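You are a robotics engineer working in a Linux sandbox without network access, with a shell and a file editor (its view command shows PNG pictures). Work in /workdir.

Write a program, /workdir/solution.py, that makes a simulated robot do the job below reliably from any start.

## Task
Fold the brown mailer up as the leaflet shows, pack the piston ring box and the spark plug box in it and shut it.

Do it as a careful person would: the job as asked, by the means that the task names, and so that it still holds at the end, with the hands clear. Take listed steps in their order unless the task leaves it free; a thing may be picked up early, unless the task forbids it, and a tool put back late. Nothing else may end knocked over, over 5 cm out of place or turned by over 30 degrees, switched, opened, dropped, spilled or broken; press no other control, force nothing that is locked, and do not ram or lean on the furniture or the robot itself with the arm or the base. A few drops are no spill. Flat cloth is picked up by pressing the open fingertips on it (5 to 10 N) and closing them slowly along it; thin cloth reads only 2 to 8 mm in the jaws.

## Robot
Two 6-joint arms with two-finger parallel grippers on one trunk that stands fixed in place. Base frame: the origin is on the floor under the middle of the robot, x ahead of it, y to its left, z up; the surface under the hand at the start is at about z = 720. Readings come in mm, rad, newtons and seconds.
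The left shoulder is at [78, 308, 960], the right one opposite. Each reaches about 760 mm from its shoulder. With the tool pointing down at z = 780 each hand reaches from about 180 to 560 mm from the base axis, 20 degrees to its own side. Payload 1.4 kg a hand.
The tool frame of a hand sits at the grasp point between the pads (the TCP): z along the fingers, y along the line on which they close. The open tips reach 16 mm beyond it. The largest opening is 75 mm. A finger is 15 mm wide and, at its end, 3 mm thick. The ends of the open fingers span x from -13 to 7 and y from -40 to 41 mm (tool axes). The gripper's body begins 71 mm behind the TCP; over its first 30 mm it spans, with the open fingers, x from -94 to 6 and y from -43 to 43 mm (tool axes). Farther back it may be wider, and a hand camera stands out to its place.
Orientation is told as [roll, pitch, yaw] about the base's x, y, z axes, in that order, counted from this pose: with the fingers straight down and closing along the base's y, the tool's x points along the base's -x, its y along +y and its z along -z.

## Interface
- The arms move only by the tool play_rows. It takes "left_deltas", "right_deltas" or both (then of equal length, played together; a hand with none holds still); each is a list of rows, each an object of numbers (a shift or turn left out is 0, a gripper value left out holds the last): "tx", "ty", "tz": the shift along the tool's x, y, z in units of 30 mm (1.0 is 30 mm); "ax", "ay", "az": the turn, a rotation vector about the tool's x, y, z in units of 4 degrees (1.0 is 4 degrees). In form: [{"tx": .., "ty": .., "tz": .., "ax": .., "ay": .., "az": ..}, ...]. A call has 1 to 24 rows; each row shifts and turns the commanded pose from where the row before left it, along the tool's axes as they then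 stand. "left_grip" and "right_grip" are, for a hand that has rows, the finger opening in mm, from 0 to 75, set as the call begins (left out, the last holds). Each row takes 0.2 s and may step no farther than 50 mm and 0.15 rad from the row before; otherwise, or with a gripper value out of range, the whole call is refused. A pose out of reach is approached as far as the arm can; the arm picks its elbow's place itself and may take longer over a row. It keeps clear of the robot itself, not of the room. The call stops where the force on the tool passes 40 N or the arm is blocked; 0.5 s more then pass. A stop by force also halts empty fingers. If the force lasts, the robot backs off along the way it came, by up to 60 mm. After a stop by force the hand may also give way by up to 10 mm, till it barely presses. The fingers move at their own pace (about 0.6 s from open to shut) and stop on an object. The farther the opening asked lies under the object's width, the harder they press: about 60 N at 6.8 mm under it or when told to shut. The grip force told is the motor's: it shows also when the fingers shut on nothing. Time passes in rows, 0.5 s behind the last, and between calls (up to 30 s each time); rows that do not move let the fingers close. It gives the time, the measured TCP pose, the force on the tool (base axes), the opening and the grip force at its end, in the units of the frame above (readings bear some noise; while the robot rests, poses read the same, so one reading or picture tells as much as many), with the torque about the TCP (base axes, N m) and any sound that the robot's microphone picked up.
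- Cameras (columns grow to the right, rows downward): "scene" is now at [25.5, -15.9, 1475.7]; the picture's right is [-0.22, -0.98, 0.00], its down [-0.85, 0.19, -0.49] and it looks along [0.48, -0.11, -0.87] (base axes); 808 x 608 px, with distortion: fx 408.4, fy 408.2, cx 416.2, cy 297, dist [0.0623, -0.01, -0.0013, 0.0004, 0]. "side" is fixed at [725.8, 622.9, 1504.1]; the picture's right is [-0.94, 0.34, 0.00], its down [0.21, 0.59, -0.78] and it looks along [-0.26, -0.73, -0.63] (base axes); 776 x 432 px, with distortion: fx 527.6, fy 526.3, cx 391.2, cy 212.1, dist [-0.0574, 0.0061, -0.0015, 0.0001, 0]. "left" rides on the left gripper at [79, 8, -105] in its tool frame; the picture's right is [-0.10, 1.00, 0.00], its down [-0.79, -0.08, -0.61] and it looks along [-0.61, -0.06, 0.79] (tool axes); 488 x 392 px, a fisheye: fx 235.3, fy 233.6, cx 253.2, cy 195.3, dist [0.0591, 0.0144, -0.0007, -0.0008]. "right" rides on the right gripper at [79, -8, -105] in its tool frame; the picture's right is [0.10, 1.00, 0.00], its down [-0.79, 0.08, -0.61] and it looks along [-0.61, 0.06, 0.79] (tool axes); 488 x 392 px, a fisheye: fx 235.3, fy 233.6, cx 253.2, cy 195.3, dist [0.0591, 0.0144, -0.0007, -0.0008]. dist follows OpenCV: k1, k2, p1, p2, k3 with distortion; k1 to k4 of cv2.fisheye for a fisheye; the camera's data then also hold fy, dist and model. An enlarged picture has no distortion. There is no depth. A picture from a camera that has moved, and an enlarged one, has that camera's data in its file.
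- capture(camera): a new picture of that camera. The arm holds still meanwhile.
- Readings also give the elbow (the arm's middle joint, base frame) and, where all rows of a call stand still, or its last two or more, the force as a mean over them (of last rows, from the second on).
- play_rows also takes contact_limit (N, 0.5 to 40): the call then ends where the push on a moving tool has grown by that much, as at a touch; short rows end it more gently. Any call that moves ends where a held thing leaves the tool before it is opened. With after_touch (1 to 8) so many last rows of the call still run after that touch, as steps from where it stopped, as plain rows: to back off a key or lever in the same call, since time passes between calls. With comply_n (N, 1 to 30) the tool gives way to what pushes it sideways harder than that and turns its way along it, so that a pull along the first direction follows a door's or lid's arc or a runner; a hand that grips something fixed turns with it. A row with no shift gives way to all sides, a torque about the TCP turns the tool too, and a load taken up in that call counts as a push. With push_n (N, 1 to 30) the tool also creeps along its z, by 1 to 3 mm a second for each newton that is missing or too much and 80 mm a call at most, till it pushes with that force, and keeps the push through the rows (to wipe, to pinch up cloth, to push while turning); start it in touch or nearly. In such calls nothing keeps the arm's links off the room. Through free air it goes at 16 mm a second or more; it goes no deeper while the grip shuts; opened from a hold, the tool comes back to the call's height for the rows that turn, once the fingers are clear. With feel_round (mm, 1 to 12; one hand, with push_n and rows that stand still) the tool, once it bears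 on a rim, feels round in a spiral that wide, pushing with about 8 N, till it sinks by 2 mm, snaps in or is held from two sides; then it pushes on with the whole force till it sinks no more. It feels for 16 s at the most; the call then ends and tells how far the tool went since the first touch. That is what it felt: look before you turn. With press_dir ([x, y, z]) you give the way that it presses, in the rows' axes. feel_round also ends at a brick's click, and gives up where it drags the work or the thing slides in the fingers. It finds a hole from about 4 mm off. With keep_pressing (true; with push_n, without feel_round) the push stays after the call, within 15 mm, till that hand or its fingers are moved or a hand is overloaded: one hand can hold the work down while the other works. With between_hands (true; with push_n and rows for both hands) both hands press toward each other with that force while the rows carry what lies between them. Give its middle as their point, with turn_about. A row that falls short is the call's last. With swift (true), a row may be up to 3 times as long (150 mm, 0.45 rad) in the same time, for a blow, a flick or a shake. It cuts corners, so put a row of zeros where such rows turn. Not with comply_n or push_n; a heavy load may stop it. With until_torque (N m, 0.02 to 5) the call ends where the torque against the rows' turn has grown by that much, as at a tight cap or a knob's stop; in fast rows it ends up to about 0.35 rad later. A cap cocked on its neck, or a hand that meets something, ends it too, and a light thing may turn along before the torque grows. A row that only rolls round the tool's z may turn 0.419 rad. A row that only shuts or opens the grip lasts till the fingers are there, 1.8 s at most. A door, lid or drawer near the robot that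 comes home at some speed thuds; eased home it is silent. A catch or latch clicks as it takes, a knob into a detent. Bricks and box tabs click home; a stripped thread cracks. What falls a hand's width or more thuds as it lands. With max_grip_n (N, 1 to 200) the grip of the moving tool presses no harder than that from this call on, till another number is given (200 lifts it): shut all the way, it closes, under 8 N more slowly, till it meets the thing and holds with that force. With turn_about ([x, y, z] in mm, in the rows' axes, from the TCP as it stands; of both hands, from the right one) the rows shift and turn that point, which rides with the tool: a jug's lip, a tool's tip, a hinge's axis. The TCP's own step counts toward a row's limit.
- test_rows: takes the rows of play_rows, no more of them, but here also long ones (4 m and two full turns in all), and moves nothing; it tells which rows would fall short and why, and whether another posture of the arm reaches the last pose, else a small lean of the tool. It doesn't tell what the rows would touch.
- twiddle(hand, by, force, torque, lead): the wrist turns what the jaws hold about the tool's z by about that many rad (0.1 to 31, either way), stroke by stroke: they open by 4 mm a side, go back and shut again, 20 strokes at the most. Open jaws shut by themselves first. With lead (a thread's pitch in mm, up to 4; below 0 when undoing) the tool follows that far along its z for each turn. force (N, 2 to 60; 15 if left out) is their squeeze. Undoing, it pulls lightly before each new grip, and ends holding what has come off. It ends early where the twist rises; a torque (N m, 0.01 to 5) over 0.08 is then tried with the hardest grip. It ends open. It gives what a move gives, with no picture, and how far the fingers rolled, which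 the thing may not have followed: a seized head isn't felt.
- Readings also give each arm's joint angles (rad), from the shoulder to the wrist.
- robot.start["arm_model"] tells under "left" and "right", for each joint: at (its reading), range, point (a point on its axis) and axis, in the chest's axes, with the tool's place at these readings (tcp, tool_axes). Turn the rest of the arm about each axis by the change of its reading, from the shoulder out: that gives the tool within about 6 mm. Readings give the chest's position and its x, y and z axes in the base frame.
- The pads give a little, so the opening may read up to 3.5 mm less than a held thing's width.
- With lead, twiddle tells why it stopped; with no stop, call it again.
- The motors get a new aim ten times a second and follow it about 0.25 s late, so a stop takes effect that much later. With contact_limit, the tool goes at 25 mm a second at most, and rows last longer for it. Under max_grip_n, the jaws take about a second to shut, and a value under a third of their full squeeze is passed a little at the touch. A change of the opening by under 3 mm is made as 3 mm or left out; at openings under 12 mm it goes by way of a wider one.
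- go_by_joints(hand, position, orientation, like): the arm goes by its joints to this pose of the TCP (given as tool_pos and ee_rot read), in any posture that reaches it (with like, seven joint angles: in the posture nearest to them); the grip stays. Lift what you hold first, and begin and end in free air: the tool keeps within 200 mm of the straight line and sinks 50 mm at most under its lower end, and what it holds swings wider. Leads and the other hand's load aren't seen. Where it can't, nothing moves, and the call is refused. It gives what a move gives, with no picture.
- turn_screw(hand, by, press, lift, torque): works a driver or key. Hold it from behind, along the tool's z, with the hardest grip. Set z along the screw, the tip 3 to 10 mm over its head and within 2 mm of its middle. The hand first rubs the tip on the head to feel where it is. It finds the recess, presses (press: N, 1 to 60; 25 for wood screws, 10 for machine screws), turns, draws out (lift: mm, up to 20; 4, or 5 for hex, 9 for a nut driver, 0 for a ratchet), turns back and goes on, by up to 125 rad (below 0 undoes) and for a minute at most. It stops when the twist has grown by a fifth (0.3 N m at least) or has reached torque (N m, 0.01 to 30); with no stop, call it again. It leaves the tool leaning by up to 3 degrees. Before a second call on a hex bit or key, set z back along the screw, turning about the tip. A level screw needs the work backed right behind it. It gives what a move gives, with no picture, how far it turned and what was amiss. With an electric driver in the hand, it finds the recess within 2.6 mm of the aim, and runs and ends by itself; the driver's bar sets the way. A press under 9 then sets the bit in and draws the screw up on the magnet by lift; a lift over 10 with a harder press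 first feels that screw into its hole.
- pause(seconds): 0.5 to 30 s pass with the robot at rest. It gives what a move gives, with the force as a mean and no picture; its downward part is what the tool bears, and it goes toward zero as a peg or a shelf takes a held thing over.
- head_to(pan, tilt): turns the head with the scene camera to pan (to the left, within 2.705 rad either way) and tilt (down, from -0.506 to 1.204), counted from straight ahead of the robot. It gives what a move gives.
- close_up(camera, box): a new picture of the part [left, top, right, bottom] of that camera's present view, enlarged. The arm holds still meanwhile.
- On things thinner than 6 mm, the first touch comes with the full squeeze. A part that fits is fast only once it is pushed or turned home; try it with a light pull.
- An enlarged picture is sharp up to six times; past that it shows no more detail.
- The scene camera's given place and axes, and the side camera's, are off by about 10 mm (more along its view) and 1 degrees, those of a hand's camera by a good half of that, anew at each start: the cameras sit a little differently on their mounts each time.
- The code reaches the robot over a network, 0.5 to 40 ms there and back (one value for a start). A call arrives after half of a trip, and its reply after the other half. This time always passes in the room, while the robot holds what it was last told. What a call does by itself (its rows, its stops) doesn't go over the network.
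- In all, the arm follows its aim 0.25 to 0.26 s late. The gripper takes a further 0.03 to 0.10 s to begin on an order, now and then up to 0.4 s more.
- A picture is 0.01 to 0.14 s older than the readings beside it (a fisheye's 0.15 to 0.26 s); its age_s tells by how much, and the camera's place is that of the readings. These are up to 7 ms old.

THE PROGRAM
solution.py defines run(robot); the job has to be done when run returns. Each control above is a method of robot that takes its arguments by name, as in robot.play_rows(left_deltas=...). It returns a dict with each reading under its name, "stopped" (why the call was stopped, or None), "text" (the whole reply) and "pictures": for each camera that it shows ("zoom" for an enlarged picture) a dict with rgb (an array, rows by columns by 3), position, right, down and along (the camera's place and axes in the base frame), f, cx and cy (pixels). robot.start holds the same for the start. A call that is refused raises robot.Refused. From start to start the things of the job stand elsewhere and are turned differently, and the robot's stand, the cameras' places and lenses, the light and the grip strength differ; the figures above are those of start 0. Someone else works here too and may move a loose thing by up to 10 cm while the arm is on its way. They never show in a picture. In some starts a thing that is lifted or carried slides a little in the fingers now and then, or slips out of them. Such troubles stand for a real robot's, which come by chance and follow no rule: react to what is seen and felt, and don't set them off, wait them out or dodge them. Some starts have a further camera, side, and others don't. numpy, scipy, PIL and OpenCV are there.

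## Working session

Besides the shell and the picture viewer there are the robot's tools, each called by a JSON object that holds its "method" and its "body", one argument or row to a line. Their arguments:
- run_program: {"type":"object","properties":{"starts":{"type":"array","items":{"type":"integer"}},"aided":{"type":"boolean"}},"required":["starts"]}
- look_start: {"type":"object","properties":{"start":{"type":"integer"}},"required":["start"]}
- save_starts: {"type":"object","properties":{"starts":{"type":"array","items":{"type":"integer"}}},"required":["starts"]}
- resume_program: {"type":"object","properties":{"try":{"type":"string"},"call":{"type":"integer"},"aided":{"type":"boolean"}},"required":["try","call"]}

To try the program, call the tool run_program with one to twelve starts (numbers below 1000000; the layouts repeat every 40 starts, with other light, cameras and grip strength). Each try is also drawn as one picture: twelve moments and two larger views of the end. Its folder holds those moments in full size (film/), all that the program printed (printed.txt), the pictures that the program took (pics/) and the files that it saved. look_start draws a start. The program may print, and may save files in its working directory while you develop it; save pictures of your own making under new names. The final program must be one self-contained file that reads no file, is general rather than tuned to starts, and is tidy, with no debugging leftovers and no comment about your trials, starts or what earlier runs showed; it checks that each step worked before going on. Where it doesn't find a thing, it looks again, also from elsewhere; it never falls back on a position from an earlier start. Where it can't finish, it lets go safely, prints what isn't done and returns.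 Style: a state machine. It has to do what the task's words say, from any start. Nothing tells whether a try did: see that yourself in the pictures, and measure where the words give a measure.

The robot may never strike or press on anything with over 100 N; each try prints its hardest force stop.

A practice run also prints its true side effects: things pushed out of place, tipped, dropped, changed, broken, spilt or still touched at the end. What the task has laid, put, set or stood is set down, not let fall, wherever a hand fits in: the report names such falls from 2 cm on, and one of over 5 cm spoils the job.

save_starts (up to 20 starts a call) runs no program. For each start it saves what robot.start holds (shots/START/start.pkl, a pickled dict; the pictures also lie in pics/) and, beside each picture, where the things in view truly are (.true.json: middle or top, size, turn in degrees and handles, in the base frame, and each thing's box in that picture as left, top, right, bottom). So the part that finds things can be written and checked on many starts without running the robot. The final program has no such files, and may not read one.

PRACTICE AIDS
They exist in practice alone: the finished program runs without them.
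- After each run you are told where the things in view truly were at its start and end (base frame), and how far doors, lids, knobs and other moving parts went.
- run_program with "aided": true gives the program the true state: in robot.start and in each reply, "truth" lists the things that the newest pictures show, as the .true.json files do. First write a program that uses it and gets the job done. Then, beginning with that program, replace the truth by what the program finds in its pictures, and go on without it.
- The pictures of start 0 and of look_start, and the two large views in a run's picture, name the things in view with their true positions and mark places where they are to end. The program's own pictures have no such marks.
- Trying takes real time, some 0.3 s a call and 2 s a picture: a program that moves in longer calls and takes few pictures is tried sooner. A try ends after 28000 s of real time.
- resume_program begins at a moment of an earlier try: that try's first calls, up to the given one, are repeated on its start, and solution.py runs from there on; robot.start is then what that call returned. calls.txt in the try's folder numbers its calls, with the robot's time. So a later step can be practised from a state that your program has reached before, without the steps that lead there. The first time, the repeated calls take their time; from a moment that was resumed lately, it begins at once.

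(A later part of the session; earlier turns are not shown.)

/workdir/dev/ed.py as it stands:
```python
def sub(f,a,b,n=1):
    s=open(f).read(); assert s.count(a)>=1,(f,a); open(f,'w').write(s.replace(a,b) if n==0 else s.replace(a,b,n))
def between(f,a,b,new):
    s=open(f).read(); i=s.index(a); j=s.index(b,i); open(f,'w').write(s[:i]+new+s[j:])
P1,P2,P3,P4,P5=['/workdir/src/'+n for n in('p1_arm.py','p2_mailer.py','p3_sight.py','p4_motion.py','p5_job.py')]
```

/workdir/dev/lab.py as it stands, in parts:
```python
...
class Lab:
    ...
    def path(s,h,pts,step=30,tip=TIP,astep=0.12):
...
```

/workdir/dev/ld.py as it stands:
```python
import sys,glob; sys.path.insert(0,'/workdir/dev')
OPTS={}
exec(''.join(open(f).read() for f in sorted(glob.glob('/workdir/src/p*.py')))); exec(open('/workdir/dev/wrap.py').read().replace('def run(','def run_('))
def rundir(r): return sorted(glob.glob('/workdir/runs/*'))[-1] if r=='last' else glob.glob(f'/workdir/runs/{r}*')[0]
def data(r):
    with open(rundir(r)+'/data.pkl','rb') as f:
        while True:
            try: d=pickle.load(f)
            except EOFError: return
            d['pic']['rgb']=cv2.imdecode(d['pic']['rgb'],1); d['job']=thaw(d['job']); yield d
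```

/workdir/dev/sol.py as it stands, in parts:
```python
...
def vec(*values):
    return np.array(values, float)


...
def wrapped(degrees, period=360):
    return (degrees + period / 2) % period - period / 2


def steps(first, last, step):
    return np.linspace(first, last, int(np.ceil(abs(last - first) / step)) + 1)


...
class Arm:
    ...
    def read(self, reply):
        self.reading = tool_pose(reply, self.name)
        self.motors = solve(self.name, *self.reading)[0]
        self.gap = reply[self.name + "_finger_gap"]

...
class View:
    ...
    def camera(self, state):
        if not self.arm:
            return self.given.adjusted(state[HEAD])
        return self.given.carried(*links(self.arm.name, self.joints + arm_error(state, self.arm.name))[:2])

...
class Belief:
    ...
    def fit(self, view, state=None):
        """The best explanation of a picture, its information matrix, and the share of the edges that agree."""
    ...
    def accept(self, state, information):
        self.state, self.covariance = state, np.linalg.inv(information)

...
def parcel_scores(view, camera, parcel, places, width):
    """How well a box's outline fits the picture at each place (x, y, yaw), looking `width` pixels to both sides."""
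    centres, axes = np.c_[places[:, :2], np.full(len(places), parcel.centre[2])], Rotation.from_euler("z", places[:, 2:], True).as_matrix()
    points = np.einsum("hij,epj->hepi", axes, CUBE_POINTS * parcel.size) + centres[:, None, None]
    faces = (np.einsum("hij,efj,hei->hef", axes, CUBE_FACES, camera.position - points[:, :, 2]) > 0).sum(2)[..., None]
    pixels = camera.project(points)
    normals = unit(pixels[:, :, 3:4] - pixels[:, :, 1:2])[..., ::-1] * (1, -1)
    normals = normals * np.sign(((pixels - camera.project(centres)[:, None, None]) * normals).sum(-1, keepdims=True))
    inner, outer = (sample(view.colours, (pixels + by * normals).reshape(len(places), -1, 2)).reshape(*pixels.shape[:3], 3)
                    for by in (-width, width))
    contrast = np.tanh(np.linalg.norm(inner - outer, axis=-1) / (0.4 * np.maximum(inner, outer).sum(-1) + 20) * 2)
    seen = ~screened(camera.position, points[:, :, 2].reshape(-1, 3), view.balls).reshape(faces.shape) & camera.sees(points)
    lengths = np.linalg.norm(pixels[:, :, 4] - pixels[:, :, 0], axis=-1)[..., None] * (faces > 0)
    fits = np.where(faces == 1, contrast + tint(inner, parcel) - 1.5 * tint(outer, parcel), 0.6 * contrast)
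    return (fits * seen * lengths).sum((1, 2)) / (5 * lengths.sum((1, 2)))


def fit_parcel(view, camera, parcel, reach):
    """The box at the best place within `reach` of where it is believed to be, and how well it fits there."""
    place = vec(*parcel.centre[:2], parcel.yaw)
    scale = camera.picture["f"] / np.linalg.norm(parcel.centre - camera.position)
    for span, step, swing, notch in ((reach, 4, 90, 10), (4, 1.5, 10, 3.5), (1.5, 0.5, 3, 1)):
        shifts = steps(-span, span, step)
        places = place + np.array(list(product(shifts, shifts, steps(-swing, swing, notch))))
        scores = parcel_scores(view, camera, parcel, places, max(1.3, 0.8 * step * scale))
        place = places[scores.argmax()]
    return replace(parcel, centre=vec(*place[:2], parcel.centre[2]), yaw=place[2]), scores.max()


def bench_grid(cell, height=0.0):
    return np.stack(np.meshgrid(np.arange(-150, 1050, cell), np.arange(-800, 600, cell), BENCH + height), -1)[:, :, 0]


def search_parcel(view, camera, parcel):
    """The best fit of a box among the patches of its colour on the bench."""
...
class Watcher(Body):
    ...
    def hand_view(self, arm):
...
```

```bash
cd /workdir; cp -r src src_ctx12; python3 - <<'E'
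import sys; sys.path.insert(0,'/workdir/dev')
from ed import *
sub(P3,'''at each place (x, y, yaw), looking `width` pixels to both sides."""
    centres, axes = np.c_[places[:, :2], np.full(len(places), parcel.centre[2])], Rotation.from_euler("z", places[:, 2:], True).as_matrix()''',
'''at each place (x, y, z, yaw), looking `width` pixels to both sides."""
    centres, axes = places[:, :3], Rotation.from_euler("z", places[:, 3:], True).as_matrix()''')
between(P3,'def fit_parcel','def bench_grid','''def fit_parcel(view, camera, parcel, reach):
    """The box at the best place within `reach` of where it is believed to be, and how well it fits there.

    A hand's camera is near enough to tell by the box's size how high it lies, too.
    """
    place, ray = vec(*parcel.centre, parcel.yaw), parcel.centre - camera.position
    scale, moves = camera.picture["f"] / np.linalg.norm(ray), np.eye(4)
    moves[2, :3] = ray / ray[2] * bool(view.arm)
    for span, step, rise, swing, notch in ((reach, 4, 6, 90, 10), (4, 1.5, 6, 10, 3.5), (1.5, 0.5, 2, 3, 1)):
        shifts, rises = steps(-span, span, step), steps(-rise, rise, 1.5 * step) if view.arm else [0]
        places = place + np.array(list(product(shifts, shifts, rises, steps(-swing, swing, notch)))) @ moves
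        scores = parcel_scores(view, camera, parcel, places, max(1.3, 0.8 * step * scale))
        place = places[scores.argmax()]
    return replace(parcel, centre=place[:3], yaw=place[3]), scores.max()


''')
E
cat > dev/t_parcel.py <<'E'
from ld import *
import re
for run in sys.argv[1:]:
    N=[int(m) for m in re.findall(r'\[(\d+)\] parcel from hand',open(rundir(run)+'/trace.txt').read())][:7]
    for d in data(run):
        if d['n'] not in N: continue
        j=d['job']; j.robot=None; a=[a for a in j.arms.values() if a.name==d['kw']['camera']][0]
        j.call=lambda *x,**k:{'pictures':{a.name:d['pic']}}; time.sleep=lambda s:0
        v=j.hand_view(a); st,inf,share=j.belief.fit(v)
        if share>=.5: j.belief.accept(st,inf)
        p=min((p for p in j.parcels if not p.packed),key=lambda p:np.linalg.norm(p.centre-a.goal.point)); t=time.time()
        f,s=fit_parcel(v,v.camera(j.belief.state),p,20)
        print(run,d['n'],p.name[:5],a.name[0],f'mailer {share:.2f} score {s:.2f}',f.centre-p.centre,round(wrapped(f.yaw-p.yaw,180)),p.centre,f'{time.time()-t:.1f}s')
E
cd dev; OMP_NUM_THREADS=1 python3 t_parcel.py 077_start2 077_start14 077_start3 077_start0 077_start20 077_start9
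```

```text
077_start2 22 pisto l mailer 0.74 score 1.34 [-1.9  2.2  2.7] 1 [421.2 167.5 728. ] 0.5s
077_start2 36 spark l mailer 0.85 score 1.27 [-1.7  0.9  0.7] 1 [623.5  42.2 730. ] 0.4s
077_start2 45 spark l mailer 0.86 score 1.40 [-1.   1.8  1.3] 0 [559.3  72.9 730. ] 0.4s
077_start2 363 pisto l mailer 0.00 score 1.21 [2.4 0.8 4.7] -1 [393.2 370.4 728. ] 0.4s
077_start2 379 pisto l mailer 0.00 score 1.25 [2.9 1.4 5.3] -1 [393.2 370.4 728. ] 0.5s
077_start14 22 pisto l mailer 0.83 score 1.20 [-1.2 -0.1  0.7] 0 [516.5 155.5 728. ] 0.4s
077_start14 39 spark l mailer 0.83 score 1.50 [-0.4  0.7 -0.7] 0 [543.7 -41.  730. ] 0.4s
077_start14 408 pisto l mailer 0.00 score 1.26 [-6.4  0.6 -5.3] -1 [595.4 374.4 728. ] 0.4s
077_start14 436 spark l mailer 0.00 score 1.56 [-4.7  2.  -8. ] 0 [637.5 267.  730. ] 0.4s
077_start3 22 spark l mailer 0.83 score 1.53 [-3.   2.1  1.3] 0 [554.5  55.  730. ] 0.4s
077_start3 40 pisto r mailer 0.70 score 1.03 [ 0.1 -2.3 -2. ] 0 [714.7 -61.8 728. ] 0.4s
077_start3 52 pisto r mailer 0.71 score 1.06 [ 1.2 -0.4 -2.7] -1 [709.2 -70.3 728. ] 0.4s
077_start3 63 pisto r mailer 0.78 score 1.08 [ 0.5  0.5 -3.3] -1 [701.7 -82.  728. ] 0.4s
077_start3 77 pisto r mailer 0.66 score 1.30 [ 2.3  2.5 -2.7] 0 [699.7 -85.2 728. ] 0.4s
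077_start3 97 pisto r mailer 0.63 score 1.31 [ 2.1  1.2 -1.3] 0 [699.3 -84.7 728. ] 0.4s
077_start0 22 spark l mailer 0.00 score 1.41 [-1.9 -2.7 -3.3] -1 [645.8  48.8 730. ] 0.4s
077_start0 33 spark l mailer 0.00 score 1.08 [-5.1 -0.4 -1.3] -1 [626.  50. 730.] 0.5s
077_start0 45 spark l mailer 0.00 score 1.29 [-0.8 -0.5 -4.7] 0 [612.5  51.7 730. ] 0.4s
077_start0 56 spark l mailer 0.00 score 1.29 [-0.9 -0.6 -4.7] -1 [612.8  51.5 730. ] 0.4s
077_start0 67 spark l mailer 0.00 score 1.29 [-2.2 -0.8 -5.3] 0 [613.5  51.5 730. ] 0.4s
077_start0 80 spark l mailer 0.00 score 1.29 [-0.7 -0.4 -4.7] 1 [614.3  51.5 730. ] 0.4s
077_start0 92 spark l mailer 0.00 score 1.29 [-0.9 -0.6 -4.7] 0 [615.5  51.3 730. ] 0.5s
077_start20 22 pisto l mailer 0.88 score 1.21 [-3.5  2.8  2. ] 1 [510.5  36.5 728. ] 0.4s
077_start20 36 spark r mailer 0.64 score 1.39 [ 0.8  1.3 -2.7] -1 [648.5 -44.5 730. ] 0.4s
077_start20 53 spark l mailer 0.00 score 1.50 [-3.2 -0.6  0.7] 1 [508.5  94.3 730. ] 0.4s
077_start9 22 pisto l mailer 0.84 score 1.25 [-2.6  0.6  0.7] 0 [537.5  18.5 728. ] 0.5s
077_start9 40 spark l mailer 0.80 score 1.44 [-1.4  2.1 -1.3] 1 [620.  -58.7 730. ] 0.4s
```

```bash
cd /workdir; wc -l src/*.py; ls dev
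```

```text
  299 src/p1_arm.py
  178 src/p2_mailer.py
  460 src/p3_sight.py
  317 src/p4_motion.py
  785 src/p5_job.py
 2039 total
__pycache__
addstate.py
base.py
build.py
cal.py
cal2.py
cal3.py
chk.py
dry.py
dry2.py
dryall.py
ed.py
edges.json
exp.py
fing.py
geo.py
kin.py
lab.py
lay.py
ld.py
mkedges.py
model.py
mont.py
mount.py
o_ear.py
o_ear2.py
opt.py
rect.py
see.py
selfcol.pkl
selfcol.py
selfcol0.pkl
selffit.py
seq.py
sol.py
stiff.py
t1.py
t_parcel.py
tops.py
vis.py
wrap.py
```

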